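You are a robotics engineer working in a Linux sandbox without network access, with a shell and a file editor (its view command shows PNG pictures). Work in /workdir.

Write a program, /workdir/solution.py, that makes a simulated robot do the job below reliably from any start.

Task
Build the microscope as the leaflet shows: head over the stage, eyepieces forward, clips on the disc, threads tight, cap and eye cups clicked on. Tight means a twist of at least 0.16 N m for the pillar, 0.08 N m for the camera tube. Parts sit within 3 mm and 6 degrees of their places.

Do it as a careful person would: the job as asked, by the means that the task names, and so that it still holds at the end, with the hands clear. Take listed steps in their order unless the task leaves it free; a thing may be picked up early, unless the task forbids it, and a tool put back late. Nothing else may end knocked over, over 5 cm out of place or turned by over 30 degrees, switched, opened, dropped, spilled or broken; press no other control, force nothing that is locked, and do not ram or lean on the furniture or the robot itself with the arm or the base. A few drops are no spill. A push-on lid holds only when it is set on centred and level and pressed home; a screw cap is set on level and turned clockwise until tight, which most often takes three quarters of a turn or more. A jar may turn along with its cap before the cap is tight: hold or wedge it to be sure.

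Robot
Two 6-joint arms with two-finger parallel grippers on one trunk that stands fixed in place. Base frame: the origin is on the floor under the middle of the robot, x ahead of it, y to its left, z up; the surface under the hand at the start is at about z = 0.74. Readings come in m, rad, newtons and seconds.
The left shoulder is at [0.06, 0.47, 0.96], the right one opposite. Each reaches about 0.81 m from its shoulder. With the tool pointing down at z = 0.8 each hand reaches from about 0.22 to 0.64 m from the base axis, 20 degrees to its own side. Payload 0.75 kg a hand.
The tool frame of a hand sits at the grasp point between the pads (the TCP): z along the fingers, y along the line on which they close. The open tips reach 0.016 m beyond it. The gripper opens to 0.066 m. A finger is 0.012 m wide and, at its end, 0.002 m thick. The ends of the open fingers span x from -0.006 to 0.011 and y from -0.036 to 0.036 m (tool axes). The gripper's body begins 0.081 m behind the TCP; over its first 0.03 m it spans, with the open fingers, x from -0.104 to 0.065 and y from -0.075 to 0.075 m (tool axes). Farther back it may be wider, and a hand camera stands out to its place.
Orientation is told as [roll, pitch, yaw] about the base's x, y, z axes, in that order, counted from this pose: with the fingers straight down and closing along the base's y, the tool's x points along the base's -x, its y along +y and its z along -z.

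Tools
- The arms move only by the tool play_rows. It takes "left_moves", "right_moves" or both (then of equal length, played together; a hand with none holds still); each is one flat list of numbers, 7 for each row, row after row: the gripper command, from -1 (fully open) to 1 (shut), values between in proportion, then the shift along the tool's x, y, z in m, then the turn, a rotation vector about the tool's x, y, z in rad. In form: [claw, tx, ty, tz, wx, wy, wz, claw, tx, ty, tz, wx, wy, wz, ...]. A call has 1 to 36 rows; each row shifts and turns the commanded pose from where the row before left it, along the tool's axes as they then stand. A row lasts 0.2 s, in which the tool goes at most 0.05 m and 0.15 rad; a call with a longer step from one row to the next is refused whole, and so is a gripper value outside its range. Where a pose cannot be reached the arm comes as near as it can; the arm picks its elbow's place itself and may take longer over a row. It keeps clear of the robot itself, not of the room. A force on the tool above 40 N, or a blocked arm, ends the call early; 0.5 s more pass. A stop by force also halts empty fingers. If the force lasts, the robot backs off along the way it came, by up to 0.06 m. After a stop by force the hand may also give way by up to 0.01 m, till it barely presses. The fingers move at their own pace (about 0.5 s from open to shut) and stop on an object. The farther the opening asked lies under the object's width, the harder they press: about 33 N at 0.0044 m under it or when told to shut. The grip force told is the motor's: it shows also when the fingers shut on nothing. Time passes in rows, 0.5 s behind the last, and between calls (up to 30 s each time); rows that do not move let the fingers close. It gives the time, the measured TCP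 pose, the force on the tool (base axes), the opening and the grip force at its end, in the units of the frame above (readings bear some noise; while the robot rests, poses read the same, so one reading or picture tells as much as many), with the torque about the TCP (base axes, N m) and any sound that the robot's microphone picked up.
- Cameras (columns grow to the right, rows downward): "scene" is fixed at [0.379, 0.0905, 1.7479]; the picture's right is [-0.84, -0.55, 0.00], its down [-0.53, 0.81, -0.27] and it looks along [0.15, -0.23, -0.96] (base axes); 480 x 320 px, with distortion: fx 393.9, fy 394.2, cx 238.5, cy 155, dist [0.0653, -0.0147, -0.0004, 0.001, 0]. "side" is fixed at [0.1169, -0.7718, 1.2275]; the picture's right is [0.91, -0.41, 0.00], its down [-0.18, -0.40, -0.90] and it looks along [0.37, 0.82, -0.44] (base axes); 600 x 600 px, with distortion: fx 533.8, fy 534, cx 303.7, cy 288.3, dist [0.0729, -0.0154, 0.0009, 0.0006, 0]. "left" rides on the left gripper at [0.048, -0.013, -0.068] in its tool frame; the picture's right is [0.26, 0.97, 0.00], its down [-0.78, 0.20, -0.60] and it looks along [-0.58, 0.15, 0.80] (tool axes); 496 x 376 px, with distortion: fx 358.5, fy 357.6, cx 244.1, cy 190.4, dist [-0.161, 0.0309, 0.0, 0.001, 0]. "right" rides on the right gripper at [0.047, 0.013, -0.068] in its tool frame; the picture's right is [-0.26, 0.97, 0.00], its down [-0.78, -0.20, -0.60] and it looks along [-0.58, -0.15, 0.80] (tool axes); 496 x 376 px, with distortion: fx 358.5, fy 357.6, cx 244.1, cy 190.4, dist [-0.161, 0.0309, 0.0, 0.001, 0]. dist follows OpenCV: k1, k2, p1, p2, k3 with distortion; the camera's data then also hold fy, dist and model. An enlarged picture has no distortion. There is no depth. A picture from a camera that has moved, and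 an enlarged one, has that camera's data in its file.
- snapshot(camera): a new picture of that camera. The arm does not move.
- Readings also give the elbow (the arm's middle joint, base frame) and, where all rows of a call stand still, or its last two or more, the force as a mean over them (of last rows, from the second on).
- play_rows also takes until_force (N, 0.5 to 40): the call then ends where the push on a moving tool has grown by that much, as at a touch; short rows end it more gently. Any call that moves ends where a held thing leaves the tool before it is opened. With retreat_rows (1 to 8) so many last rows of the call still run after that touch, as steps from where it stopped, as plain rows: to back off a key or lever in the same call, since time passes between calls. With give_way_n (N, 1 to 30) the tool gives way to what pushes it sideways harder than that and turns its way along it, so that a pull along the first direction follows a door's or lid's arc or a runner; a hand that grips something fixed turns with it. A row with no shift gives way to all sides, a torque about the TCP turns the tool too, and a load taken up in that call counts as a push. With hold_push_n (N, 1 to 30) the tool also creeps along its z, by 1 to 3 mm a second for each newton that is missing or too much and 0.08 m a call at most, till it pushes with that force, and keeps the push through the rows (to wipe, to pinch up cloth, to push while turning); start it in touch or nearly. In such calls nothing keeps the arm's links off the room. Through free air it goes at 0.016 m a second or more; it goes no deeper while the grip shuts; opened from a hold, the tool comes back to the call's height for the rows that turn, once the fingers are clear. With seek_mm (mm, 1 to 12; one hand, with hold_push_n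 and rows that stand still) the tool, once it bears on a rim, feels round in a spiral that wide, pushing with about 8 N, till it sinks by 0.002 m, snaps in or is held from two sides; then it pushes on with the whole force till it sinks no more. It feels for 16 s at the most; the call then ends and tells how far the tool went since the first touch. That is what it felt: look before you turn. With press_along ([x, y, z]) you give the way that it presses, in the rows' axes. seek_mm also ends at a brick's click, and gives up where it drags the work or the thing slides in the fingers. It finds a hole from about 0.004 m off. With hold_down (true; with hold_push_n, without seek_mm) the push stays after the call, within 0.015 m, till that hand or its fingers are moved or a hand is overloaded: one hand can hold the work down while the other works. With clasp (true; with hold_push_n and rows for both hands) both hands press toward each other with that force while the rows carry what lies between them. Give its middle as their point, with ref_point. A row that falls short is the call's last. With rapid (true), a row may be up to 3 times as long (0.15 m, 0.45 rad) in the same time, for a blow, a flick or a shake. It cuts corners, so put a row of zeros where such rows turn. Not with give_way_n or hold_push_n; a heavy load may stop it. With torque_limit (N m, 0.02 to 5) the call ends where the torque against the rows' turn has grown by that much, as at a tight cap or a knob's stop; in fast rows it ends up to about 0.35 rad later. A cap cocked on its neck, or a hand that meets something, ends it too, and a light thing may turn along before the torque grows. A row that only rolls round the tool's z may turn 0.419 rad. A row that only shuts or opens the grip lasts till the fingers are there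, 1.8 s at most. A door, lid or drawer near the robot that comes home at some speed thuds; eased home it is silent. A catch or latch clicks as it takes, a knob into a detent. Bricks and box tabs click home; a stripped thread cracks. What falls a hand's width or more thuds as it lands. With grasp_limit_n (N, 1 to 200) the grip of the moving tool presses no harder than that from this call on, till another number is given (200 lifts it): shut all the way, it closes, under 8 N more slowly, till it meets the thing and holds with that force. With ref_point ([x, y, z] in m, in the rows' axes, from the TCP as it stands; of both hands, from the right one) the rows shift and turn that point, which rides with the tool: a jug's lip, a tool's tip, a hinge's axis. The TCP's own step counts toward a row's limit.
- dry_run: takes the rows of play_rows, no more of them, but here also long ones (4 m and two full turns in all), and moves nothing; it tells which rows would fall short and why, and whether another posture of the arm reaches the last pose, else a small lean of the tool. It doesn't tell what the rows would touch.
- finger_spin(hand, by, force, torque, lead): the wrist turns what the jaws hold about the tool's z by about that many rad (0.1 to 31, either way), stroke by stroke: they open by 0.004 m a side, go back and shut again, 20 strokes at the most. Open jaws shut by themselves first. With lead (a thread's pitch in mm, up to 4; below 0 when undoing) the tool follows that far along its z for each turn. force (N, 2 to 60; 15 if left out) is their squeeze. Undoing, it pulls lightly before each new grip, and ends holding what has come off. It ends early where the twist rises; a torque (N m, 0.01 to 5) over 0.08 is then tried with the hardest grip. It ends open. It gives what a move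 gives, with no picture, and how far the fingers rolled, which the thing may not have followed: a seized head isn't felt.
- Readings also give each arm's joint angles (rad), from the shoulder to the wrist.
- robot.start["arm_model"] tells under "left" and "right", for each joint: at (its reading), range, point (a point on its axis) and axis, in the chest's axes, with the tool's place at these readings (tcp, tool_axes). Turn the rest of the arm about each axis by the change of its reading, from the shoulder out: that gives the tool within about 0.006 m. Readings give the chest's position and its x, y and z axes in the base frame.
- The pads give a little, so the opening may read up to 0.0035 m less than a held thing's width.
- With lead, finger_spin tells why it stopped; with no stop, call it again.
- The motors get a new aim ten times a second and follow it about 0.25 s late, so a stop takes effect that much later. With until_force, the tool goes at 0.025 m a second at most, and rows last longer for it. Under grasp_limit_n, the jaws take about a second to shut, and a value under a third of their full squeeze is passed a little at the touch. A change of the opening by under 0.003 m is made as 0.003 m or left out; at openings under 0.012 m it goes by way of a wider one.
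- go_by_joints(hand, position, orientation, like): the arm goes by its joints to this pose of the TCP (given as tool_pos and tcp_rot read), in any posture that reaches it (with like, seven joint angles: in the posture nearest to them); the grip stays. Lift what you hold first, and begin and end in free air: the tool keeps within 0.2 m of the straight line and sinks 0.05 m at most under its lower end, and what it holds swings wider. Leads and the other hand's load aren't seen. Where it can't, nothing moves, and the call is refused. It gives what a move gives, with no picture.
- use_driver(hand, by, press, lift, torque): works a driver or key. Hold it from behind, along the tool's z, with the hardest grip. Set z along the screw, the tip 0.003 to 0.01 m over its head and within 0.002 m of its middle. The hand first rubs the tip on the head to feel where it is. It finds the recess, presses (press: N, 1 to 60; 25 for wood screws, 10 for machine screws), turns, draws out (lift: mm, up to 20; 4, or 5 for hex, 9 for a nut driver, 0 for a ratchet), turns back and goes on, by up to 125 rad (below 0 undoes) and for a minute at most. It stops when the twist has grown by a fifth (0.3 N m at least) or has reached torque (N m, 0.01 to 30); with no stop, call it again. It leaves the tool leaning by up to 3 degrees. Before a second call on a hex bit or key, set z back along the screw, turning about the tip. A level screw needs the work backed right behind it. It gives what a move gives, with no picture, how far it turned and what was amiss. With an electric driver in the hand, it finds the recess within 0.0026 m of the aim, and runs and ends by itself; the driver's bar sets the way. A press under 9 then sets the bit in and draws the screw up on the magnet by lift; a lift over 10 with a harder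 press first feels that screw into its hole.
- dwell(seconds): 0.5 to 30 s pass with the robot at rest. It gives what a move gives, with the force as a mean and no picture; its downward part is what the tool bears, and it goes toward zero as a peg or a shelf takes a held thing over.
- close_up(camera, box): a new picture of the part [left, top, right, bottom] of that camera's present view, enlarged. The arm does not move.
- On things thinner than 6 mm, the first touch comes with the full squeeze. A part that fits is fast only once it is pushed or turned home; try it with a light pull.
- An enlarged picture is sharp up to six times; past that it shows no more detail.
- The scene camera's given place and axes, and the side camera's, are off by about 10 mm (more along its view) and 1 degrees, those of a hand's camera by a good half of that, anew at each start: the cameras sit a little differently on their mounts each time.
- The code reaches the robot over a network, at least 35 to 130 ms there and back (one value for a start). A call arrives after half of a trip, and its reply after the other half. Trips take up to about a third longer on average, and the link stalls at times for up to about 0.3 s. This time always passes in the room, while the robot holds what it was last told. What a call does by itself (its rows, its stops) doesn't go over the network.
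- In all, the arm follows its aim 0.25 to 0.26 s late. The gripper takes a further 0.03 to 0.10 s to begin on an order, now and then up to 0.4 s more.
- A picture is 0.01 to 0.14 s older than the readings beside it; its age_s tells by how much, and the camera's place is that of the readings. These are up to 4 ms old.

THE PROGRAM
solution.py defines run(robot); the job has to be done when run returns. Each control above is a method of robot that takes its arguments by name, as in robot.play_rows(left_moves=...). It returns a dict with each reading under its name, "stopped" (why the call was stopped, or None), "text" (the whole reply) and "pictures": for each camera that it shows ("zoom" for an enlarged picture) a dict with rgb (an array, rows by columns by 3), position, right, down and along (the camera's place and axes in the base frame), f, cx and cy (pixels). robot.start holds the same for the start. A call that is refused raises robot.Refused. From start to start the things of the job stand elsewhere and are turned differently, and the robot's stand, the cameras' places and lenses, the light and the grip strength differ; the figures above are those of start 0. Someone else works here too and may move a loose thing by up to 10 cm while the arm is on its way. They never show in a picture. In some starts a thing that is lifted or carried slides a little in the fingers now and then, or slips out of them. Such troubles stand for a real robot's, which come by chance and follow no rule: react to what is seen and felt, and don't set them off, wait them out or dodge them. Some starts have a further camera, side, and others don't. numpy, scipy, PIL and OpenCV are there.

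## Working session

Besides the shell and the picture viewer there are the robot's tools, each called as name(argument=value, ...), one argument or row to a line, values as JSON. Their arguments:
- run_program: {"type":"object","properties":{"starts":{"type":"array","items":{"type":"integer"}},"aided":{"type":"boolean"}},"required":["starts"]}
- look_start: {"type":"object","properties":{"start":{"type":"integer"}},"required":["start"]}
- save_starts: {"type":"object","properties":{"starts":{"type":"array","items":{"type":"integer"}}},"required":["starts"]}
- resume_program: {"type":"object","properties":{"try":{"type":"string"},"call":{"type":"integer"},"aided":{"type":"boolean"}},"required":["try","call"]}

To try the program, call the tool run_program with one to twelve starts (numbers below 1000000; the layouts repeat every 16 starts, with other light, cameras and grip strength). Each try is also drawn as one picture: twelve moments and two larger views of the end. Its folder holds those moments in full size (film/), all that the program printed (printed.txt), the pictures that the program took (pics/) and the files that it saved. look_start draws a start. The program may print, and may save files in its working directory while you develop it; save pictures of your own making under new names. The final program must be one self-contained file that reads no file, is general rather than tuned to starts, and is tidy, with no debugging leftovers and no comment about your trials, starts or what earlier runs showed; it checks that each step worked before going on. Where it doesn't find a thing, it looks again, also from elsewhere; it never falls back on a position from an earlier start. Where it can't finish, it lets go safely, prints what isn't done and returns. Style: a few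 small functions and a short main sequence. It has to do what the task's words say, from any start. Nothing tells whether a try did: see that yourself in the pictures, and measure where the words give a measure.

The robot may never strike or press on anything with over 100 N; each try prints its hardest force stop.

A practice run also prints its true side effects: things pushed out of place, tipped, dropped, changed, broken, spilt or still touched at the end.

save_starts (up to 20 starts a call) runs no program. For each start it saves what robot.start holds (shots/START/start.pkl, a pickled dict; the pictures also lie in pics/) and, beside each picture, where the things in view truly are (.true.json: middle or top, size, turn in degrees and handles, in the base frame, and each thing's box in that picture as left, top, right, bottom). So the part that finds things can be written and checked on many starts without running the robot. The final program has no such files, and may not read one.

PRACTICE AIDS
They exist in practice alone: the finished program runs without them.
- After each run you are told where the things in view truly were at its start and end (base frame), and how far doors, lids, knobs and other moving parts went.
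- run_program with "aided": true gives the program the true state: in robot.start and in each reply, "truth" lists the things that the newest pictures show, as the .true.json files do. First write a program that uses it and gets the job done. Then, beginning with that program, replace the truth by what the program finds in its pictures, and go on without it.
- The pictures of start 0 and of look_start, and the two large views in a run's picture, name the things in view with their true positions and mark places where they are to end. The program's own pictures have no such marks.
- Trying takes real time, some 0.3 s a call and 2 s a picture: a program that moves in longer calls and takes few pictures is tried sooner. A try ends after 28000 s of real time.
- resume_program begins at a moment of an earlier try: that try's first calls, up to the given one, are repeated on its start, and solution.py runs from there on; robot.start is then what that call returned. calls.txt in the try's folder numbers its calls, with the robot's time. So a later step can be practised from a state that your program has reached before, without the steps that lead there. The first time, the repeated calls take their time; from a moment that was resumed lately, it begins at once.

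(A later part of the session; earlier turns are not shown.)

```bash
cd /workdir && cat src/a_kin.py src/d_arm.py src/j_main.py
```

```text
"""Builds the microscope: finds the parts, calibrates both arms on the base, then fits part after part by sight and feel."""
import contextlib
import copy
import itertools
from functools import cached_property

import cv2
import numpy as np
from scipy.optimize import least_squares
from scipy.spatial import cKDTree
from scipy.spatial.distance import cdist
from scipy.spatial.transform import Rotation

# ---------------------------------------------------------------- poses and arm geometry

UP = np.array([0.0, 0.0, 1.0])
DOWN_AXES = np.diag([-1.0, 1.0, -1.0])
UPPER, FORE, HAND, KINK = 0.30594, 0.3, 0.1998, 0.1965
LOW = np.array([-3.0, -1.55, 0.12, -3.0, 0.12, -3.0])
HIGH = np.array([3.0, 1.38, 2.85, 3.0, 2.15, 3.0])


def frame(p=(0, 0, 0), R=np.eye(3)):
    T = np.zeros((4, 4))
    T[:3, :3], T[:3, 3], T[3, 3] = R, p, 1
    return T


def cross(a, b):
    return a[..., [1, 2, 0]] * b[..., [2, 0, 1]] - a[..., [2, 0, 1]] * b[..., [1, 2, 0]]


def rot(v):
    return cv2.Rodrigues(np.array(v, float))[0]


def turn_of(R):
    return Rotation.from_matrix(R).as_rotvec()


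def inv(T):
    return frame(-T[:3, :3].T @ T[:3, 3], T[:3, :3].T)


def put(points, T):
    return points @ T[:3, :3].T + T[:3, 3]


def twist(A, B):
    """The shift and turn from pose A to pose B in the axes that both are given in."""
    return np.r_[B[:3, 3] - A[:3, 3], turn_of(B[:3, :3] @ A[:3, :3].T)]


def moved(T, d):
    return T @ frame(d[:3], rot(d[3:]))


def shifted(T, d):
    return frame(d) @ T


def yawed(p, yaw=0.0):
    return frame(p, rot([0, 0, yaw]))


def tool(p, heading, tilt, roll=0.0):
    """A tool pose with the fingers tilted from straight down toward the heading."""
    return frame(p, rot([0, 0, heading]) @ rot([0, -tilt, 0]) @ DOWN_AXES @ rot([0, 0, roll]))


def forward(shoulder, q):
    """Tool pose, joint axes and joint places for heading, lift, elbow and the three wrist angles."""
    R, p, axes, places = np.eye(3), shoulder, [], []
    for k, length, c, s in zip((2, 1, 1, 2, 1, 2), (0, UPPER, FORE, 0, 0, HAND), np.cos(q).tolist(), np.sin(q).tolist()):
        axes.append(R[:, k])
        places.append(p)
        R = R.dot(((c, -s, 0), (s, c, 0), (0, 0, 1)) if k == 2 else ((c, 0, s), (0, 1, 0), (-s, 0, c)))
        p = p + R[:, 2] * length
    return frame(p, R), np.array(axes), np.array(places)


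def jacobian(shoulder, q):
    T, axes, places = forward(shoulder, q)
    return np.vstack([cross(axes, T[:3, 3] - places).T, axes.T])


def weight(shoulder, q):
    """The moment of the arm's own weight about each joint."""
    T, axes, at = forward(shoulder, q)
    middles = np.array([at[1] + at[2], at[2] + at[4], at[4] + T[:3, 3]]) / 2
    carried = np.array([[0.8], [0.8], [1.0]]) * (np.arange(6) <= [[1], [3], [5]])
    return (carried * cross(axes, middles[:, None] - at)[..., 2]).sum(0) * -9.8


def inverse(shoulder, T, near=None):
    """Joint angles for a tool pose, with the wrist bent one way and wound as in the given posture; None out of reach."""
    w = T[:3, 3] - HAND * T[:3, 2] - shoulder
    c = (w @ w - UPPER ** 2 - FORE ** 2) / (2 * UPPER * FORE)
    if abs(c) >= 1:
        return None
    bend = np.arccos(c)
    heading = np.arctan2(w[1], w[0])
    lift = np.arctan2(np.hypot(w[0], w[1]), w[2]) - np.arctan2(FORE * np.sin(bend), UPPER + FORE * c)
    R = (rot([0, 0, heading]) @ rot([0, lift + bend, 0])).T @ T[:3, :3]
    wrist = np.array([np.arctan2(R[1, 2], R[0, 2]), np.arccos(np.clip(R[2, 2], -1, 1)), np.arctan2(R[2, 1], -R[2, 0])])
    if near is not None:
        wrist = near[3:] + (wrist - near[3:] + np.pi) % (2 * np.pi) - np.pi
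    return np.r_[heading, lift, bend, wrist]


# ---------------------------------------------------------------- one arm

STIFFNESS = np.array([200.0, 200.0, 500.0, 90.0, 140.0, 30.0])
LEARNING = np.array([0.15, 0.4, 0.25, 0.0, 0.1, 0.0])
OPEN = 0.066
MASS = {"pillar": 0.25, "arm": 0.35, "head": 0.55, "camera": 0.06, "eyepiece": 0.04}
LIFTABLE, SPARE = 12.0, 0.45


class Trouble(Exception):
    """A step did not come out as it should."""


class Arm:
    """Moves the true tool: it allows for the errors of the readings and for the friction in the joints."""

    def __init__(self, robot, name):
        self.robot, self.name, start = robot, name, robot.start
        self.shoulder = np.add(start["chest position"], start["arm_model"][name]["point"][1])
        self.mirror = np.array([-1, 1, 1, -1, 1, -1]) if name == "left" else np.ones(6)
        self.errors = np.zeros(18)
        self.way = np.ones(6)
        self.lag = np.zeros((2, 6))
        self.claw, self.held, self.hold, self.course, self.sounds = -1.0, None, None, None, 0
        self.note(start)
        self.aim = self.reading
        self.picture_box = [0, 0, *start["pictures"][name]["rgb"].shape[1::-1]]
        self.last_view = View(start["pictures"][name])
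        self.mount = self.given_mount = inv(self.reading) @ self.last_view.T

    def note(self, reply):
        get = lambda key: np.array(reply[f"{self.name}_{key}"])
        self.reading = frame(get("tool_pos"), Rotation.from_euler("xyz", get("tcp_rot")).as_matrix() @ DOWN_AXES)
        rough = get("joint angles")[[0, 1, 3, 4, 5, 6]] * self.mirror + [0, KINK, -KINK, 0, 0, 0]
        fine = inverse(self.shoulder, self.reading, rough)
        self.q = rough if fine is None or abs(fine - rough).max() > 0.006 else (fine + rough) / 2
        self.gap, self.force, self.torque = float(get("finger_gap")), get("ft_force"), get("torque")
        self.reply = reply
        self.sounds += "click" in reply["text"] or "snap" in reply["text"]

    def burden(self, q):
        """The moment of the held part's weight about each joint."""
        if self.held is None:
            return np.zeros(6)
        T, axes, places = forward(self.shoulder, q)
        return -9.8 * MASS.get(self.held.kind, 0.02) * cross(axes, put(self.held.mesh.middle, T @ self.hold) - places)[:, 2]

    def overload(self, q, thing):
        """By how many N m the arm and this load outweigh what the shoulder can raise; it can still hold and lower more."""
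        reach = np.hypot(*(forward(self.shoulder, q)[0][:2, 3] - self.shoulder[:2]))
        return weight(self.shoulder, q)[1] + 9.8 * reach * MASS.get(thing and thing.kind, 0) - LIFTABLE

    def bias(self, q, errors):
        return errors[:6] + np.r_[0, errors[[6, 7, 8, 8]], 0] * (weight(self.shoulder, q) + self.burden(q))

    def pose(self, q=None, errors=None):
        """Where the tool truly is at these joint readings."""
        q, errors = self.q if q is None else q, self.errors if errors is None else errors
        return moved(forward(self.shoulder + errors[9:12], q + self.bias(q, errors))[0], errors[12:])

    def joints(self, T):
        """The joint readings that put the tool at T, or None where it cannot be."""
        true = inverse(self.shoulder + self.errors[9:12], T @ inv(moved(np.eye(4), self.errors[12:])))
        if true is None:
            return None
        q = true - self.bias(true - self.errors[:6], self.errors)
        return q if (q > LOW).all() and (q < HIGH).all() else None

    def posture(self, T):
        if (q := self.joints(T)) is None:
            raise Trouble(f"a place is out of the {self.name} arm's reach")
        return q

    def trail(self, q, way):
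        """How far each joint rests from its command after moving this way."""
        own, burden = weight(self.shoulder, q), self.burden(q)
        middle = np.array([0, 0.16, 0.07, 0, 0, 0]) * abs(own)
        half = [0.07, 0, 0, 0.03, 0.08, 0.03] + np.array([0, 0.125, 0.055, 0, 0, 0]) * abs(own + burden)
        return np.radians(middle - way * half) + burden / STIFFNESS + np.where(way > 0, *self.lag)

    def send(self, commands, **options):
        """Plays rows through these commanded joint angles; tells whether they all ran."""
        rows, aim = [], self.aim
        for q in commands:
            step = twist(np.eye(4), inv(aim) @ forward(self.shoulder, q)[0])
            pieces = 1 + int(max(np.linalg.norm(step[:3]) / 0.048, np.linalg.norm(step[3:]) / 0.145))
            start = aim
            for k in range(1, pieces + 1):
                goal = moved(start, step * k / pieces)
                rows.append([self.claw, *twist(np.eye(4), inv(aim) @ goal)])
                aim = goal
        return self.play(rows, **options)

    def play(self, rows, **options):
        for k in range(0, len(rows), 36):
            self.note(self.robot.play_rows(**{self.name + "_moves": np.ravel(rows[k:k + 36]).tolist()}, **options))
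            if self.reply["stopped"]:
                self.aim = self.reading
                if self.held is not None and self.held.kind != "cup" and "left the tool" in self.reply["stopped"]:
                    raise self.loss()
                return False
            if "out of reach" in self.reply["text"]:
                self.jump(self.q)
                return False
            for row in rows[k:k + 36]:
                self.aim = moved(self.aim, row[1:])
        return True

    def loss(self):
        """Notes that the held part is gone."""
        part, self.held = self.held, None
        part.T, part.lost = frame([*(self.pose() @ self.hold)[:2, 3], TABLE]), True
        return Trouble(f"the {part.kind} slipped out of the fingers")

    def follow(self, path, learn=False, **options):
        """Goes through these joint readings, taking up the joints' slack wherever one turns back."""
        commands, last = [], self.q
        for q in path:
            way = np.where(abs(q - last) > 0.0012, np.sign(q - last), self.way)
            if way[1] != self.way[1]:
                commands.append(last - self.trail(last, way))
            self.way, last = way, q
            commands.append(q - self.trail(q, way))
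        done = self.send(commands, **options)
        if done and learn:
            self.lag[(self.way < 0).astype(int), np.arange(6)] += LEARNING * np.clip(self.q - last, -0.01, 0.01)
        return done

    def sweep(self, *stops):
        """Goes from stop to stop in joint space."""
        path, last = [], self.q
        for q in stops:
            length = np.linalg.norm(self.pose(q)[:3, 3] - self.pose(last)[:3, 3])
            toil = (last - q)[1] * (max(self.overload(last, self.held), self.overload(q, self.held)) > -0.8)
            count = 1 + int(max(abs(q - last).max() / 0.09, length / 0.035, toil / 0.012))
            path += list(np.linspace(last, q, count + 1)[1:])
            last = q
        if not self.follow(path, learn=True):
            raise Trouble(f"the {self.name} arm was stopped on its way")

    def line(self, *goals, pace=0.012, **options):
        """Goes straight from tool pose to tool pose, by at most pace per row."""
        start, path = self.pose(), [self.q]
        for goal in goals:
            step = twist(np.eye(4), inv(start) @ goal)
            count = 1 + int(max(np.linalg.norm(step[:3]), 0.2 * np.linalg.norm(step[3:])) / pace)
            for k in range(1, count + 1):
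                path.append(self.posture(moved(start, step * k / count)))
                if abs(path[-1] - path[-2]).max() > 2:
                    raise Trouble(f"the {self.name} wrist is at its end")
            start = goal
        return self.follow(path[1:], **options)

    def lift(self, height):
        """Raises the tool: straight up, or by the elbow alone where the shoulder cannot."""
        _, axes, places = forward(self.shoulder, self.q)
        way = np.cross(axes[2], places[4] - places[2]) if self.overload(self.q, self.held) > SPARE else UP
        self.line(shifted(self.pose(), height * way / way[2]), pace=0.005)

    def slant(self, goal, direction, slope=0.3):
        """Sets the course of a feed: a line to the goal, so slanted that waist, shoulder and elbow never have to turn back on it."""
        waist, shoulder, elbow = np.linalg.inv(jacobian(self.shoulder, self.posture(goal)))[:3, :3]
        steer = np.array([waist, elbow, direction])
        sideways, rates = np.linalg.inv(steer)[:, :2], steer[:2] @ direction
        way = np.where(rates > [0, 0.2], 1, -1)
        most = rates[1] - shoulder @ direction / (shoulder @ sideways[:, 1]) if rates[1] > 0.2 else np.inf
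        wanted = way * np.maximum(way * rates, slope / np.linalg.norm(sideways, axis=0))
        line = direction + sideways @ (np.minimum(wanted, [np.inf, abs(most) / 2]) - rates)
        self.course = line, steer, way, abs(most)
        return line

    def run_up(self, goal, direction, distance, slope=0.3):
        """Goes down the course to the start of a feed."""
        line = self.slant(goal, direction, slope)
        return self.line(*[shifted(goal, -d * line) for d in (distance + 0.01, distance)], pace=0.006, learn=True)

    def shift(self, step):
        return self.play([[self.claw, *(step @ self.aim[:3, :3]), 0, 0, 0]])

    def softness(self, direction):
        """How far the tool gives way for each newton."""
        return ((direction @ jacobian(self.shoulder, self.q)[:3]) ** 2 / STIFFNESS).sum()

    def feed(self, goal, point=np.zeros(3), short=0.0, pace=0.001):
        """Steers a point of the tool down the course to its goal, or short of it, till it meets something; gives what it misses by."""
        line, steer, way, most = self.course
        lost, free, miss = 0.0, self.force, put(point, goal) - put(point, self.pose())
        while miss @ steer[2] > short + pace / 2 and lost < 0.004 + 6 * self.softness(steer[2]):
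            left = miss @ steer[2]
            step, aside = np.clip(left / 4, pace, 4 * pace), miss - left * line
            wanted = step * line + 0.7 * aside / max(1, np.linalg.norm(aside) / 0.0035)
            turns = np.minimum(way * np.maximum(way * (steer[:2] @ wanted), 0), [np.inf, most * step])
            if not self.shift(wanted + np.clip(np.linalg.solve(steer, [*turns, step]) - wanted, -0.0025, 0.0025)):
                break
            miss = put(point, goal) - put(point, self.pose())
            gain = left - miss @ steer[2]
            lost = lost + step - gain if gain < 0.3 * step else 0.0
            if (free - self.force) @ steer[2] > 10:
                break
        if lost > 0.002 and not self.reply["stopped"]:
            self.shift(-lost * line)
        return miss

    def drive(self, direction, depth, force, goal=None, enough=0.0):
        """Pushes ahead till it is that deep, clicks or bears this force, and shakes if that is not deep enough; gives how far it got."""
        start, heard = self.pose(), self.sounds
        offset, across = self.q - inverse(self.shoulder, self.aim, self.q), np.cross(direction, [0, 1, 0])
        got, push, step, stalls = 0.0, 0.0, 0.0015, 0
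        while got < depth and stalls < 2 + 6 * (got < enough) and self.sounds == heard:
            guide = start if goal is None or got < 0.008 else shifted(goal, direction * ((start - goal)[:3, 3] @ direction))
            shake = min(0.002, 0.0005 * stalls) * (stalls > 1) * rot(2.4 * stalls * direction) @ across
            q = self.joints(shifted(guide, (got + step) * direction + shake))
            if q is None:
                break
            J = jacobian(self.shoulder, q)
            rates = np.linalg.solve(J, np.r_[direction + shake / 0.001, 0, 0, 0])
            edge, other = self.trail(q, np.sign(rates)), self.trail(q, -np.sign(rates))
            offset = np.where((abs(offset - edge) > 0.4 * abs(other - edge)) & (abs(rates) > 0.25), edge, offset)
            if not self.send([q - offset + J[:3].T @ direction * push / STIFFNESS]):
                break
            gain = (self.pose() - start)[:3, 3] @ direction - got
            got += max(gain, 0)
            if gain < 0.4 * step:
                push, step, stalls = min(force, 1.3 * push + 1.5), 0.0015, stalls + (push >= force)
            else:
                push, stalls = max(0, push - gain / self.softness(direction)), 0
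                step = np.clip(min(got, depth - got) / 4, 0.0015, 0.008)
        self.send([self.q - offset])
        self.way = np.where(offset > self.trail(self.q, np.zeros(6)), -1, 1)
        return got

    def jump(self, q):
        """Goes by the joints through free air, which also makes the commanded pose known."""
        T = forward(self.shoulder, q)[0]
        like = np.insert((q - [0, KINK, -KINK, 0, 0, 0]) * self.mirror, 2, 0)
        angles = Rotation.from_matrix(T[:3, :3] @ DOWN_AXES).as_euler("xyz")
        with contextlib.suppress(self.robot.Refused):
            self.note(self.robot.go_by_joints(hand=self.name, position=T[:3, 3].tolist(), orientation=angles.tolist(), like=like.tolist()))
            self.aim = T

    def open(self, gap=OPEN):
        self.claw = float(np.clip(1 - gap / 0.033, -1, 1))
        self.play([[self.claw, 0, 0, 0, 0, 0, 0]] * 2)

    def shut(self, force):
        self.claw = 1.0
        self.play([[1, 0, 0, 0, 0, 0, 0]] * 6, grasp_limit_n=force)

    def look(self):
        """A picture from the hand, with the camera's true pose."""
        reply = self.robot.close_up(camera=self.name, box=self.picture_box)
        view = View(reply["pictures"]["zoom"])
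        self.q = self.q + np.linalg.solve(jacobian(self.shoulder, self.q), twist(self.reading, view.T @ inv(self.given_mount)))
        self.reading, view.T = view.T @ inv(self.given_mount), self.pose() @ self.mount
        self.last_view = view
        return view


# ---------------------------------------------------------------- the whole job

def put_aside(room, arm):
    """Leaves what the hand holds on the table."""
    thing, way = arm.held, Way(arm, GRIPS[arm.held.kind], inv(arm.hold))
    for leans in [UPRIGHT] if heavy(thing) else [UPRIGHT, ON_SIDE, UPSIDE_DOWN]:
        rated = [stand(room, thing, T, False).rate(way) for T in itertools.islice(spots(room, thing, leans), 40)]
        _, T = min(rated, key=lambda option: option[0], default=(0, None))
        if T is not None:
            return set_down(room, arm, T)
    raise Trouble(f"there is no room to put the {thing.kind} down")


def hands_clear(room):
    """Empties both hands and takes them out of the way."""
    for arm in sorted(room.arms, key=lambda arm: -arm.reading[2, 3]):
        if arm.held is None and room.clearance(arm, arm.q) < 0.012:
            let_go(arm)
    for arm in sorted(room.arms, key=lambda arm: -arm.reading[2, 3]):
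        if arm.held is not None:
            put_aside(room, arm)
        room.park(arm)
        if arm.claw > -1:
            arm.open()


def leave(arm, step, swung):
    """Lets go of a part on its seat, and notes how it was held."""
    if swung:
        swing(arm, step.place())
    step.way = Way(arm, GRIPS[step.kind], inv(arm.hold))
    let_go(arm)


def way_to_turn(room, step):
    """The way to take a part that stands askew on its seat, so that the hand can also turn it straight."""
    here, seat = (Station(room, step.thing, [T], (step.depth + 0.028) * UP, [step.target], taking=True) for T in (step.thing.T, step.place()))
    way = best_way(ways_to_take(room, step.thing, step.way.grip), here, seat)[1] or step.way
    room.park(room.other(way.arm))
    return way


def fit_part(room, step):
    """Fetches the part, unless it is on its seat already, and leaves it there; where it does not sit right, it is taken again."""
    thing = step.thing
    if step.way is None or np.linalg.norm((inv(step.place()) @ thing.T)[:3, 3] / [0.008, 0.008, step.depth + 0.012]) > 1:
        arm, step.entry = fetch(room, step)
        enter(room, arm, step)
        leave(arm, step, step.kind == "arm")
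    for tries in range(4):
        miss = offset(room, step.way.arm, step)
        seated = np.linalg.norm(miss[:2]) < 0.002 + 0.0003 * tries and miss[2] - step.thread < 0.0025 + 0.002 * step.clicks \
            and np.linalg.norm(miss[3:5]) < 0.07
        if step.done or seated and (step.kind != "clip" or abs(miss[5]) < 0.045 + 0.01 * tries):
            return thing.join(step.target)
        way = way_to_turn(room, step) if step.kind == "clip" else step.way
        arm = way.arm
        take(room, way, thing, [0.002] * 3 + [0.03, 0.03, 0.1])
        if not seated:
            arm.line(shifted(arm.pose(), (step.depth + 0.015 - miss[2]) * step.place()[:3, 2]), pace=0.005)
            enter(room, arm, step)
        leave(arm, step, step.kind in ("arm", "clip"))
    raise Trouble(f"the {step.kind} does not sit right")


def carry_out(room, step):
    """Does one step of the leaflet: fits its part, tightens it or presses it till it clicks, and keeps the head over the stage."""
    step.thing = step.thing or next(thing for thing in room.all(step.kind) if not thing.fitted)
    if step.thing.tries and room.one("head").fitted:
        straighten(room, 2.5)
    if not step.thing.fitted:
        find_all(room, step.thing)
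        step.thing.tries += 1
        fit_part(room, step)
    if step.kind == "pillar" and not step.done:
        screw(room, step, room.arms)
    elif step.kind == "tube" and not step.done:
        screw_on_head(room, step)
    elif step.clicks and not step.done:
        press(room, step)
    step.done = True
    if room.one("head").fitted:
        straighten(room, 1 if step.name == "right eye cup" else 2.5)


def set_up(room, arm):
    """Calibrates an arm, and makes sure that the base has stood still meanwhile."""
    base = room.one("base")
    review(room)
    before, arm.errors, arm.mount = base.T, np.zeros(18), arm.given_mount
    calibrate(room, arm)
    room.park(arm)
    review(room)
    if np.linalg.norm(put(BASE_MARKS, before) - put(BASE_MARKS, base.T), axis=1).max() > 0.004:
        raise Trouble("the base has been moved")


def persist(room, name, action, subject):
    """Begins an action anew, with clear hands, whenever something goes amiss."""
    for _ in range(6):
        try:
            hands_clear(room)
            return action(room, subject)
        except (Trouble, room.robot.Refused) as trouble:
            print(f"{name}: {trouble}")
    raise Trouble(f"gave up at the {name}")


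def wind_up(room):
    """Leaves the hands empty and clear; what cannot be put aside is lowered where it is."""
    for _ in range(3):
        with contextlib.suppress(Trouble, room.robot.Refused):
            return hands_clear(room)
        for arm in room.arms:
            if arm.held is not None:
                with contextlib.suppress(Trouble, room.robot.Refused):
                    arm.drive(-UP, 0.35, 2)
                    let_go(arm)


def run(robot):
    room, done = Room(robot), []
    try:
        for arm in room.arms:
            arm.jump(room.home(arm))
        survey(room)
        for arm in room.arms:
            persist(room, f"calibration of the {arm.name} arm", set_up, arm)
        for step in leaflet(room):
            persist(room, step.name, carry_out, step)
            done.append(step.name)
        print("The microscope is built.")
    except (Trouble, robot.Refused) as trouble:
        print(f"Not finished: {trouble}. Only these steps are done: {', '.join(done) or 'none'}.")
    wind_up(room)
```

```bash
cd /workdir && cat src/h_handle.py
```

```text
# ---------------------------------------------------------------- picking up and setting down

ANY_WAY = list(np.radians(np.arange(0, 360, 15)))
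PADS = 0.012 * UP
CUP_SQUASH, STANDS = 0.05, 0.9
UPRIGHT, ON_SIDE, TOPPLING, UPSIDE_DOWN = [(0, 0)], [(90, 0), (-90, 0)], [(28, -106), (-28, -106)], [(0, 180)]


class Grip:
    """How a part is taken: the points between the pads (best first), the width there, the squeeze and the ways the hand may head."""

    def __init__(self, points, width, force, headings=(0,), tilts=range(0, 70, 10), rolls=(0, np.pi), play=18, place=np.eye(4)):
        self.points, self.width, self.force = np.array(points) / 1000, width / 1000, force
        self.headings, self.tilts, self.rolls, self.place = headings, np.radians(tilts), rolls, in_metres(place)
        self.opening = min(OPEN, self.width + play / 1000)

    def poses(self):
        """Tool poses in the part's frame, each with a cost for its point, the hand's tilt and its camera's slant."""
        for (rank, point), heading, tilt in itertools.product(enumerate(self.points), self.headings, self.tilts):
            lean = min(tilt, np.pi - tilt)
            for roll, slant in list(zip(self.rolls, (lean + 0.63, abs(lean - 0.63))))[:1 + (lean > 0)]:
                yield 0.3 * rank + 0.5 * (1 - np.cos(lean)) + (slant / 1.2) ** 4, self.place @ tool(point, heading, tilt, roll) @ frame(-PADS)


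class Way:
    """A hand, its grip and grasp (the tool's pose in the part's frame), and the side to which its wrist has to stay wound, if any."""

    def __init__(self, arm, grip, grasp, cost=0.0, wound=0):
        self.arm, self.grip, self.grasp, self.cost, self.wound = arm, grip, grasp, cost, wound


GRIPS = {
    "disc": Grip([(0, 0, 8.5)], 56, 15),
    "clip": Grip([(0, 0, 17)], 13, 30, ANY_WAY),
    "pillar": Grip([(0, 0, 72), (0, 0, 98), (0, 0, 120), (0, 0, 150)], 25, 35, tilts=range(40, 95, 10)),
    "collar": Grip([(0, 0, 8)], 38, 15, tilts=range(30, 70, 10)),
    "arm": Grip([(-1, 0, 42)], 40, 40, [0], range(20, 70, 5)),
    "cap": Grip([(0, 0, 8)], 26, 25),
    "head": Grip([(12, 0, 70), (17, 0, 72)], 57.8, 40, [0], range(0, 30, 5)),
    "tube": Grip([(0, 0, 32)], 30, 20),
    "camera": Grip([(0, 0, 36)], 40, 25),
    "eyepiece": Grip([(0, 0, 28)], 30, 25),
    "cup": Grip([(0, 0, 13)], 33.2, 0),
}
DRAGS = [Grip([(0, 0, -8)], 30, 40, ANY_WAY, range(0, 50, 10), play=14, place=ocular(side)) for side in (1, -1)]
TWISTS = {
    "pillar": Grip([(0, 0, 70)], 28, 200, tilts=range(30, 91, 5)),
    "tube": Grip([(0, 0, 20), (0, 0, 32)], 30, 200, tilts=range(30, 91, 10)),
    "head": Grip([(0, 0, 9), (0, 0, 13)], 49.6, 200, tilts=range(70, 91, 5)),
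}


WAISTS = {"cap": [(8, 26)], "collar": [(7, 38)], "cup": [(4, 29.4), (13, 33.2)], "tube": [(10, 30), (22, 30), (34, 30)],
          "camera": [(9, 23), (34, 40)], "eyepiece": [(9, 23), (27, 30)], "pillar": [(48, 28), (72, 28), (96, 22)]}


def rescue_grips(thing):
    """The grips on a part that has fallen over: round it from any side, or on its two ends, with the fingers opened just enough."""
    force, length = GRIPS[thing.kind].force, 1000 * thing.mesh.v[:, 2].max()
    if thing.kind == "arm":
        return [Grip([(-1, 0, 26)], 40, force, [0, np.pi], range(0, 181, 15), play=12),
                *(Grip([(0, 0, 29)], 31.4, force, ANY_WAY, range(0, 76, 15), play=12, place=at(-36.1, 0, 26, (a, 0, 0))) for a in (90, -90))]
    if thing.kind == "head":
        return [Grip([(10, 0, 66)], 57.8, force, [0, np.pi], range(0, 181, 15)), Grip([(0, 0, 36)], 49.6, force, ANY_WAY, range(45, 136, 15), play=12)]
    if thing.kind == "clip":
        across_blade = np.radians([0, 15, -15, 30, -30, 180, 165, -165, 150, -150])
        return [Grip([(0, 0, 17)], 13, force, ANY_WAY, range(0, 91, 15), play=8),
                Grip([(0, 0, 15)], 13, force, across_blade, range(105, 181, 15), play=8)]
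    grips = [Grip([(0, 0, z)], width, force, tilts=range(0, 181, 15), play=8 + 3 * (not force)) for z, width in WAISTS.get(thing.kind, ())]
    if grips and length < 55:
        grips.append(Grip([(0, 0, length / 2)], length - 3 * (not force), force, tilts=[90], rolls=(np.pi / 2, -np.pi / 2), play=8 + 3 * (not force)))
    return grips or [GRIPS[thing.kind]]


def spins(T, free):
    return [T @ yawed((0, 0, 0), a) for a in ANY_WAY] if free else [T]


class Station:
    """A place where a part is taken or left: its possible poses, its rise out of them, and a pose it swings on to."""

    def __init__(self, room, thing, poses, rise, spared, on_table=False, taking=False, swing=None):
        self.room, self.thing, self.poses, self.rise, self.spared = room, thing, poses, rise, spared
        self.on_table, self.taking, self.swing = on_table, taking, swing
        self.known = {}

    def rate(self, way):
        """The cost of the easiest pose for this hand and grasp, and that pose."""
        if way not in self.known:
            arm, grip, ranked, best = way.arm, way.grip, [], (np.inf, None)
            fallen = self.taking and self.poses[0][2, 2] < STANDS
            askew = 0.6 if fallen else 0.44 if self.thing.kind in ("head", "arm") else 0.14
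            for T in self.poses:
                heights = (T @ way.grasp)[2]
                if self.on_table and (abs(heights[1]) > askew or (PALM @ heights[:3]).min() + heights[3] < TABLE + 0.012):
                    continue
                postures = [arm.joints(T @ way.grasp)]
                if strain(postures[0]) < 8 and way.wound * (postures[0][3] + postures[0][5]) > -1.2:
                    near = [shifted(T, self.rise) @ way.grasp] + [T @ way.grasp @ frame(-back * UP) for back in (0.02, 0.04, 0.06)]
                    if self.swing is not None:
                        near += [moved(T, twist(np.eye(4), inv(T) @ self.swing) * share) @ way.grasp for share in (0.33, 0.67, 1)]
                    postures += [arm.joints(U) for U in near]
                    if max(map(strain, postures)) < 8 and max(abs(q - postures[0]).max() for q in postures) < 1.2:
                        toil = max(0, arm.overload(postures[0], self.thing))
                        if toil < 1.15 or not self.taking or self.thing.kind == "head":
                            ranked.append((max(map(strain, postures)) + toil * (1 + self.taking), T, postures))
            gap = grip.opening if self.taking else grip.width + 0.008
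            for cost, T, postures in sorted(ranked, key=lambda option: option[0]):
                if cost < best[0]:
                    itself = [Thing(self.thing.kind, T)] * self.taking
                    space = min(self.room.clearance(arm, q, gap, self.room.but(self.thing) + itself, self.spared + itself) for q in postures)
                    cost += 0.006 / space if space > 0.003 else 5 - 1000 * space if fallen and space > -0.004 else np.inf
                    best = min(best, (cost, T), key=lambda option: option[0])
            self.known[way] = best
        return self.known[way]


def stand(room, thing, T, taking):
    """The station for a part that rests at T: on the table, in its holder or on something else."""
    points = put(thing.mesh.coarse, T)
    bearing = lambda other: T is thing.T and other.mesh.tree.query(put(points, inv(other.T)))[0].min() < 0.003
    spared = [other for other in room.but(thing) if (other.kind in HOLDERS or bearing(other)) and (T[2, 2] > STANDS or not taking)]
    return Station(room, thing, spins(T, thing.kind in ROUND), 0.03 * UP, spared, True, taking)


def best_way(ways, start, end, bound=12):
    """The cheapest way from one station to another, with its cost."""
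    best = bound, None
    for way in ways:
        if way.cost < best[0] and way.cost + end.rate(way)[0] < best[0]:
            best = min(best, (way.cost + end.rate(way)[0] + 0.4 * start.rate(way)[0], way), key=lambda option: option[0])
    return best


def spots(room, thing, leans=UPRIGHT):
    """Free places on the table for a part that is to lean in one of these ways; the later ones may lie nearer to other things."""
    others, heading, swing = room.but(thing), turn_of(room.one("base").T[:3, :3])[2], 1.3 if leans is UPRIGHT else np.pi
    for margin in np.repeat([0.02, 0.016, 0.012], 2000) + 0.01 * (leans is not UPRIGHT):
        T = yawed((*CHANCE.uniform([0.25, room.right_edge], [0.68, room.left_edge]), TABLE), heading + CHANCE.uniform(-swing, swing))
        T = T if leans is UPRIGHT else T @ resting(thing.mesh, CHANCE.choice(leans))
        points = put(thing.mesh.coarse, T)
        if points[:, 1].min() > room.right_edge - 0.02 and room.space(points + 0.02 * UP, np.zeros(len(points)), []) > 0.015 \
                and min(t.mesh.tree.query(put(points, inv(t.T)), distance_upper_bound=margin)[0].min() for t in others) > margin:
            yield T


def ways_to_take(room, thing, *grips):
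    """The cheapest come first; after a failure, others get their chance."""
    rng = np.random.default_rng(thing.tries)
    return sorted((Way(arm, grip, grasp, cost + rng.uniform(0, 0.4 * (thing.tries - 1)), wound) for grip in grips for cost, grasp in grip.poses()
                   for arm in room.arms for wound in ((1, -1) if heavy(thing) else (0,))), key=lambda way: way.cost)


def plan_rescue(room, thing):
    """The way and the spot for a part that has fallen over: upright, else on its side so that it can be stood up, else just in the clear."""
    ways, start = ways_to_take(room, thing, *rescue_grips(thing)), stand(room, thing, thing.T, True)
    first = [way for way in ways if start.rate(way)[0] < 12]
    lying = [(0, -73), (0, 90)] if thing.kind == "head" else ON_SIDE
    for leans in (UPRIGHT, TOPPLING if thing.kind == "clip" and thing.T[2, 2] < -0.5 else lying, UPSIDE_DOWN)[:3 - heavy(thing)]:
        options = []
        for T in itertools.islice(spots(room, thing, leans), (40 if leans is UPRIGHT else 120) * bool(first)):
            spot = stand(room, thing, T, False)
            cost, way = best_way(first, start, spot)
            if way is not None and leans is lying:
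                upright = Station(room, thing, spins(frame((*put(thing.mesh.middle, T)[:2], TABLE)), True), spot.rise, spot.spared, True)
                cost += best_way(ways, upright, stand(room, thing, T, True))[0]
            options += [(cost, way, spot)] * (way is not None)
            if sum(option[0] < 12 for option in options) > 5:
                break
        if options:
            _, way, spot = min(options, key=lambda option: option[0])
            thing.T = start.rate(way)[1]
            return way, spot
    raise Trouble(f"no hand can take the {thing.kind} as it lies")


def plan(room, thing, goal):
    """The way to take a part and the station to bring it to: the goal, or a spot where it can be taken anew."""
    if thing.T[2, 2] < STANDS:
        return plan_rescue(room, thing)
    ways, start = ways_to_take(room, thing, GRIPS[thing.kind]), stand(room, thing, thing.T, True)
    cost, way = best_way(ways, start, goal)
    best = cost, way, goal
    if cost > 4.5:
        first, last = (sorted(ways, key=lambda way: way.cost + station.rate(way)[0])[:30] for station in (start, goal))
        easy = [way for way in ways if way.arm is last[0].arm][:12]
        for count, T in enumerate(spots(room, thing)):
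            if count > 60 and best[0] < 6 or count > 200 and best[1] is not None:
                break
            there, spot = stand(room, thing, T, True), stand(room, thing, T, False)
            onward = best_way(last, there, goal, best[0] - 1.5)[0]
            if onward > 8 and goal.rate(last[0])[0] < 8 and thing.kind == "arm":
                onward = min(onward, 8 + 0.3 * min(there.rate(way)[0] for way in easy))
            if onward < best[0] - 1.5:
                cost, way = best_way(first, start, spot, min(9, (best[0] - onward - 0.7) / 0.3))
                if way is not None:
                    best = onward + max(1.5, 0.7 + 0.3 * cost), way, spot
    if best[1] is None:
        return plan_rescue(room, thing)
    thing.T = start.rate(best[1])[1]
    return best[1:]


def unspun(kind, spread):
    """A round thing's turn about its axis does not show."""
    return [*spread[:5], 1e-4 if kind in ROUND else spread[5]]


def locate(room, arm, thing, view, spread=STANDING, span=0.012, guesses=()):
    """Corrects a thing's pose from a picture; gives the share of its outline that was found."""
    starts = [inv(view.T) @ T for T in (thing.T, *guesses)]
    T, quality = search(view, thing.mesh, starts, unspun(thing.kind, spread), room.scene(view, arm, thing), span)
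    if quality > 0.3:
        thing.move_to(view.T @ T)
    return quality


def check_hold(room, arm, view, spread=(0.001, 0.001, 0.001, 0.01, 0.01, 0.02)):
    """Corrects the held part's pose in the hand from a picture, also where it has slid or swivelled; tells whether it was seen."""
    kind, mesh, camera, down = arm.held.kind, arm.held.mesh, inv(arm.mount), -UP @ arm.pose()[:3, :3] * [1, 0, 1]
    if kind == "cup" and arm.claw < 1:
        mesh = Mesh(*mesh.placed(frame(R=np.eye(3) - CUP_SQUASH * np.outer(arm.hold[1, :3], arm.hold[1, :3]))))
    others = [(fingers(arm.gap), camera)]
    T, quality = search(view, mesh, [camera @ arm.hold], unspun(kind, spread), others, 0.002)
    if quality < 0.8:
        above = ((PADS - put(mesh.v, arm.hold)) @ down).max()
        starts = [camera @ frame(PADS + sunk * down, rot([0, a, 0])) @ frame(-PADS) @ arm.hold
                  for sunk in np.arange(0, np.clip(above + 0.004, 0.006, 0.045), 0.005) for a in np.radians(range(-42, 43, 6))]
        starts = sorted(starts, key=lambda start: -slide(view, mesh, start, 9, others)[1])[:6]
        slid = search(view, mesh, starts, unspun(kind, [0.003] * 3 + [0.05, 0.05, 0.1]), others, 0.004)
        if slid[1] > max(quality + 0.1, 0.4):
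            T, quality = slid
    if quality > 0.3:
        arm.hold = arm.mount @ T
    return quality > 0.3


def haul(room, arm, least=0.0):
    """Slides a part that is too heavy to be raised so far out along the table, toward the shoulder."""
    start, ways = arm.pose(), []
    inward = (arm.shoulder - start[:3, 3]) * [1, 1, 0]
    load = put(arm.held.mesh.coarse, arm.hold)
    load = load[put(load, start)[:, 2] > TABLE + 0.02]
    for a in np.radians(range(-50, 51, 10)):
        space = 0.02
        for length in np.arange(0.01, 0.2, 0.01):
            T = shifted(start, length * rot(a * UP) @ inward / np.linalg.norm(inward) + 0.002 * UP)
            q = arm.joints(T)
            if q is None:
                break
            space = min(space, room.clearance(arm, q, load=load) + 0.1 * length)
            if arm.overload(q, arm.held) < 0 and length > least:
                ways.append((space - 0.03 * length, T))
                break
    if ways:
        arm.line(max(ways, key=lambda way: way[0])[1], pace=0.005)


def gone(thing):
    """Notes that a thing was not seen at its place."""
    thing.lost = not thing.fitted
    return Trouble(f"the {thing.kind} is not where it was")


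def reach_for(room, arm, thing, grasp, grip, marks, spread):
    """Puts the open fingers round a thing, guided by the first of the marks that is seen: the thing itself or what it rides on."""
    back, play = lambda distance: thing.T @ grasp @ frame(-distance * UP), (grip.opening - grip.width) / 2
    arm.open()
    room.travel(arm, arm.posture(back(0.06)))
    view, ahead, entry = arm.look(), back(0)[:3, 2], 0.024 * (play < 0.0045)
    faint = thing.parent is not None and not thing.fitted and thing.tries > 1
    mark = next((mark for mark in marks if locate(room, arm, mark, view, spread) > 0.35 - 0.05 * faint), None)
    if mark is None:
        raise gone(thing)
    for _ in range(3):
        arm.run_up(back(entry), ahead, 0.028 - entry / 2, 0.2)
        if locate(room, arm, mark, arm.look(), np.minimum(spread, [0.002, 0.002, 0.001, 0.004, 0.004, 0.04]), 0.002) < 0.25 and not thing.fitted:
            raise gone(thing)
        arm.open(grip.opening)
        miss = arm.feed(back(entry), pace=0.002)
        if abs(miss @ back(0)[:3, 1]) < play / 2 and np.linalg.norm(miss) < 0.005:
            break
    if entry:
        arm.slant(back(0), ahead, 0)
        miss = arm.feed(back(0), pace=0.002)
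    if miss @ ahead > 0.006:
        raise Trouble(f"the fingers did not get round the {thing.kind}")


def close_on(arm, thing, grip):
    if grip.force:
        arm.shut(grip.force)
    else:
        arm.open(grip.width + 0.005)
        arm.open(grip.width)
    if not -0.006 < arm.gap - grip.width < 0.004:
        thing.lost = not thing.fitted
        raise Trouble(f"the fingers did not get hold of the {thing.kind}")


def take(room, way, thing, spread=None):
    """Closes the fingers on a part, which they centre between them."""
    arm, grip, grasp = way.arm, way.grip, way.grasp
    reach_for(room, arm, thing, grasp, grip, [thing], spread or (STANDING if thing.upright else LOOSE))
    before = arm.pose()
    close_on(arm, thing, grip)
    arm.held, arm.hold, thing.match = thing, inv(before) @ thing.T, 0.0
    arm.hold[1, 3] -= put(PADS, arm.hold @ grasp)[1]
    thing.join(None)


def drag_near(room, head):
    """Where the head stands too far out for a grip that can carry it, drags it nearer by one of its slanted tubes."""
    start = stand(room, head, head.T, True)
    firm, weak = (best_way(ways_to_take(room, head, *grips), start, start, 15)[1] for grips in ([GRIPS["head"]], DRAGS))
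    if weak is not None and (firm is None or start.rate(firm)[0] > 7):
        room.park(room.other(weak.arm))
        take(room, weak, head)
        haul(room, weak.arm, 0.07)
        let_go(weak.arm)
        head.T = yawed((*head.T[:2, 3], TABLE), turn_of(head.T[:3, :3])[2])
        room.park(weak.arm)
        find_all(room, head)


def pick(room, way, thing):
    """Takes a part and lifts it till it is seen to hang clear; one from the table is put back if it has slid far or does not show."""
    arm, from_table = way.arm, thing.parent is None
    take(room, way, thing)
    if thing.kind == "head" and arm.overload(arm.q, thing) > 0.15:
        haul(room, arm)
    pinched, lowest = put(PADS, inv(arm.hold)), lambda T: put(thing.mesh.v, T)[:, 2].min()
    height = lambda: lowest(arm.pose() @ arm.hold) - lowest(thing.T)
    for _ in range(3):
        arm.lift(max(0.03 - height(), 0.012))
        seen = check_hold(room, arm, arm.look(), [0.002] * 3 + [0.02, 0.02, 0.05])
        if from_table and np.linalg.norm(put(pinched, arm.hold) - PADS) > 0.008:
            break
        if seen and height() > 0.018:
            return
    if from_table:
        arm.line(shifted(arm.pose(), min(0, 0.003 - height()) * UP), pace=0.005)
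        arm.drive(-UP, 0.007, 2)
        let_go(arm)
        thing.lost = True
    raise Trouble(f"the {thing.kind} does not hang right in the hand")


def in_sight(room, arm, q, thing):
    """The points of a thing's outline that the hand's camera would see at these joint readings."""
    view = copy.copy(arm.last_view)
    view.T = arm.pose(q) @ arm.mount
    return put(outline(view, thing.mesh, inv(view.T) @ thing.T, room.scene(view, arm, thing), 2000)[0], thing.T)


def go_and_look(room, arm, *things):
    """A picture from where the empty hand sees these things well, and from another side than the last one."""
    points = np.concatenate([put(thing.mesh.v, thing.T) for thing in things])
    middle, distance = (points.min(0) + points.max(0)) / 2, 0.13 + 0.4 * np.linalg.norm(np.ptp(points, axis=0))
    found = list(itertools.islice(sights(room, arm, middle, distance, distance + 0.05, 0.03), 20))
    if not found:
        raise Trouble(f"the {things[0].kind} cannot be looked at")
    novelty = lambda q: min(0.8, np.linalg.norm((arm.pose(q) @ arm.mount - arm.last_view.T)[:3, 2])) + 0.4
    room.park(room.other(arm))
    room.travel(arm, max(found, key=lambda q: np.prod([len(in_sight(room, arm, q, thing)) for thing in things]) * novelty(q) / (6 + strain(q))))
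    return arm.look()


def best_sight(room, arm, pose, target, mouth):
    """A posture near the tool pose from which the hand's load leaves most of the target's mouth in sight, if there is one."""
    found, load = [], put(arm.held.mesh.coarse, arm.hold)
    for step in itertools.product((0, -0.04, 0.04), (0, -0.045, 0.045), (-0.02, -0.05)):
        q = arm.joints(shifted(pose @ frame(step), max(0, 0.005 - (pose[:3, :3] @ step)[2]) * UP))
        if strain(q) < 4 and room.clearance(arm, q, load=load) > 0.008:
            seen = in_sight(room, arm, q, target)
            found.append((np.exp(-np.linalg.norm(seen - mouth, axis=1) / 0.04).sum() * (1 - 4 * np.linalg.norm(step)), q))
    worth, q = max(found, key=lambda sight: sight[0], default=(0, None))
    return q if worth > 5 else None


def come_down(room, arm, goal, direction, distance):
    """Travels to the upper end of the course to a tool pose and goes down it to this distance."""
    room.travel(arm, arm.posture(shifted(goal, -(distance + 0.01) * arm.slant(goal, direction))), 0.015)
    arm.run_up(goal, direction, distance)


def let_go(arm):
    """Opens the fingers and draws them back as far as they can."""
    if arm.held is not None:
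        arm.held.move_to(arm.pose() @ arm.hold)
    arm.held = None
    arm.open(min(OPEN, arm.gap + 0.017))
    for back in (0.055, 0.04, 0.025):
        with contextlib.suppress(Trouble):
            return arm.line(arm.pose() @ frame(-back * UP), pace=0.008)


def set_down(room, arm, T):
    """Leaves the held part on the table."""
    thing = arm.held
    come_down(room, arm, T @ inv(arm.hold), -UP, 0.018)
    check_hold(room, arm, arm.look())
    arm.run_up(T @ inv(arm.hold), -UP, 0.01)
    arm.feed(T @ inv(arm.hold), arm.hold[:3, 3], 0.002, 0.002)
    arm.drive(-UP, 0.008, 2)
    let_go(arm)
    thing.T = frame([*thing.T[:2, 3], T[2, 3]], T[:3, :3])
    thing.lost = thing.kind == "clip" or not thing.upright
```

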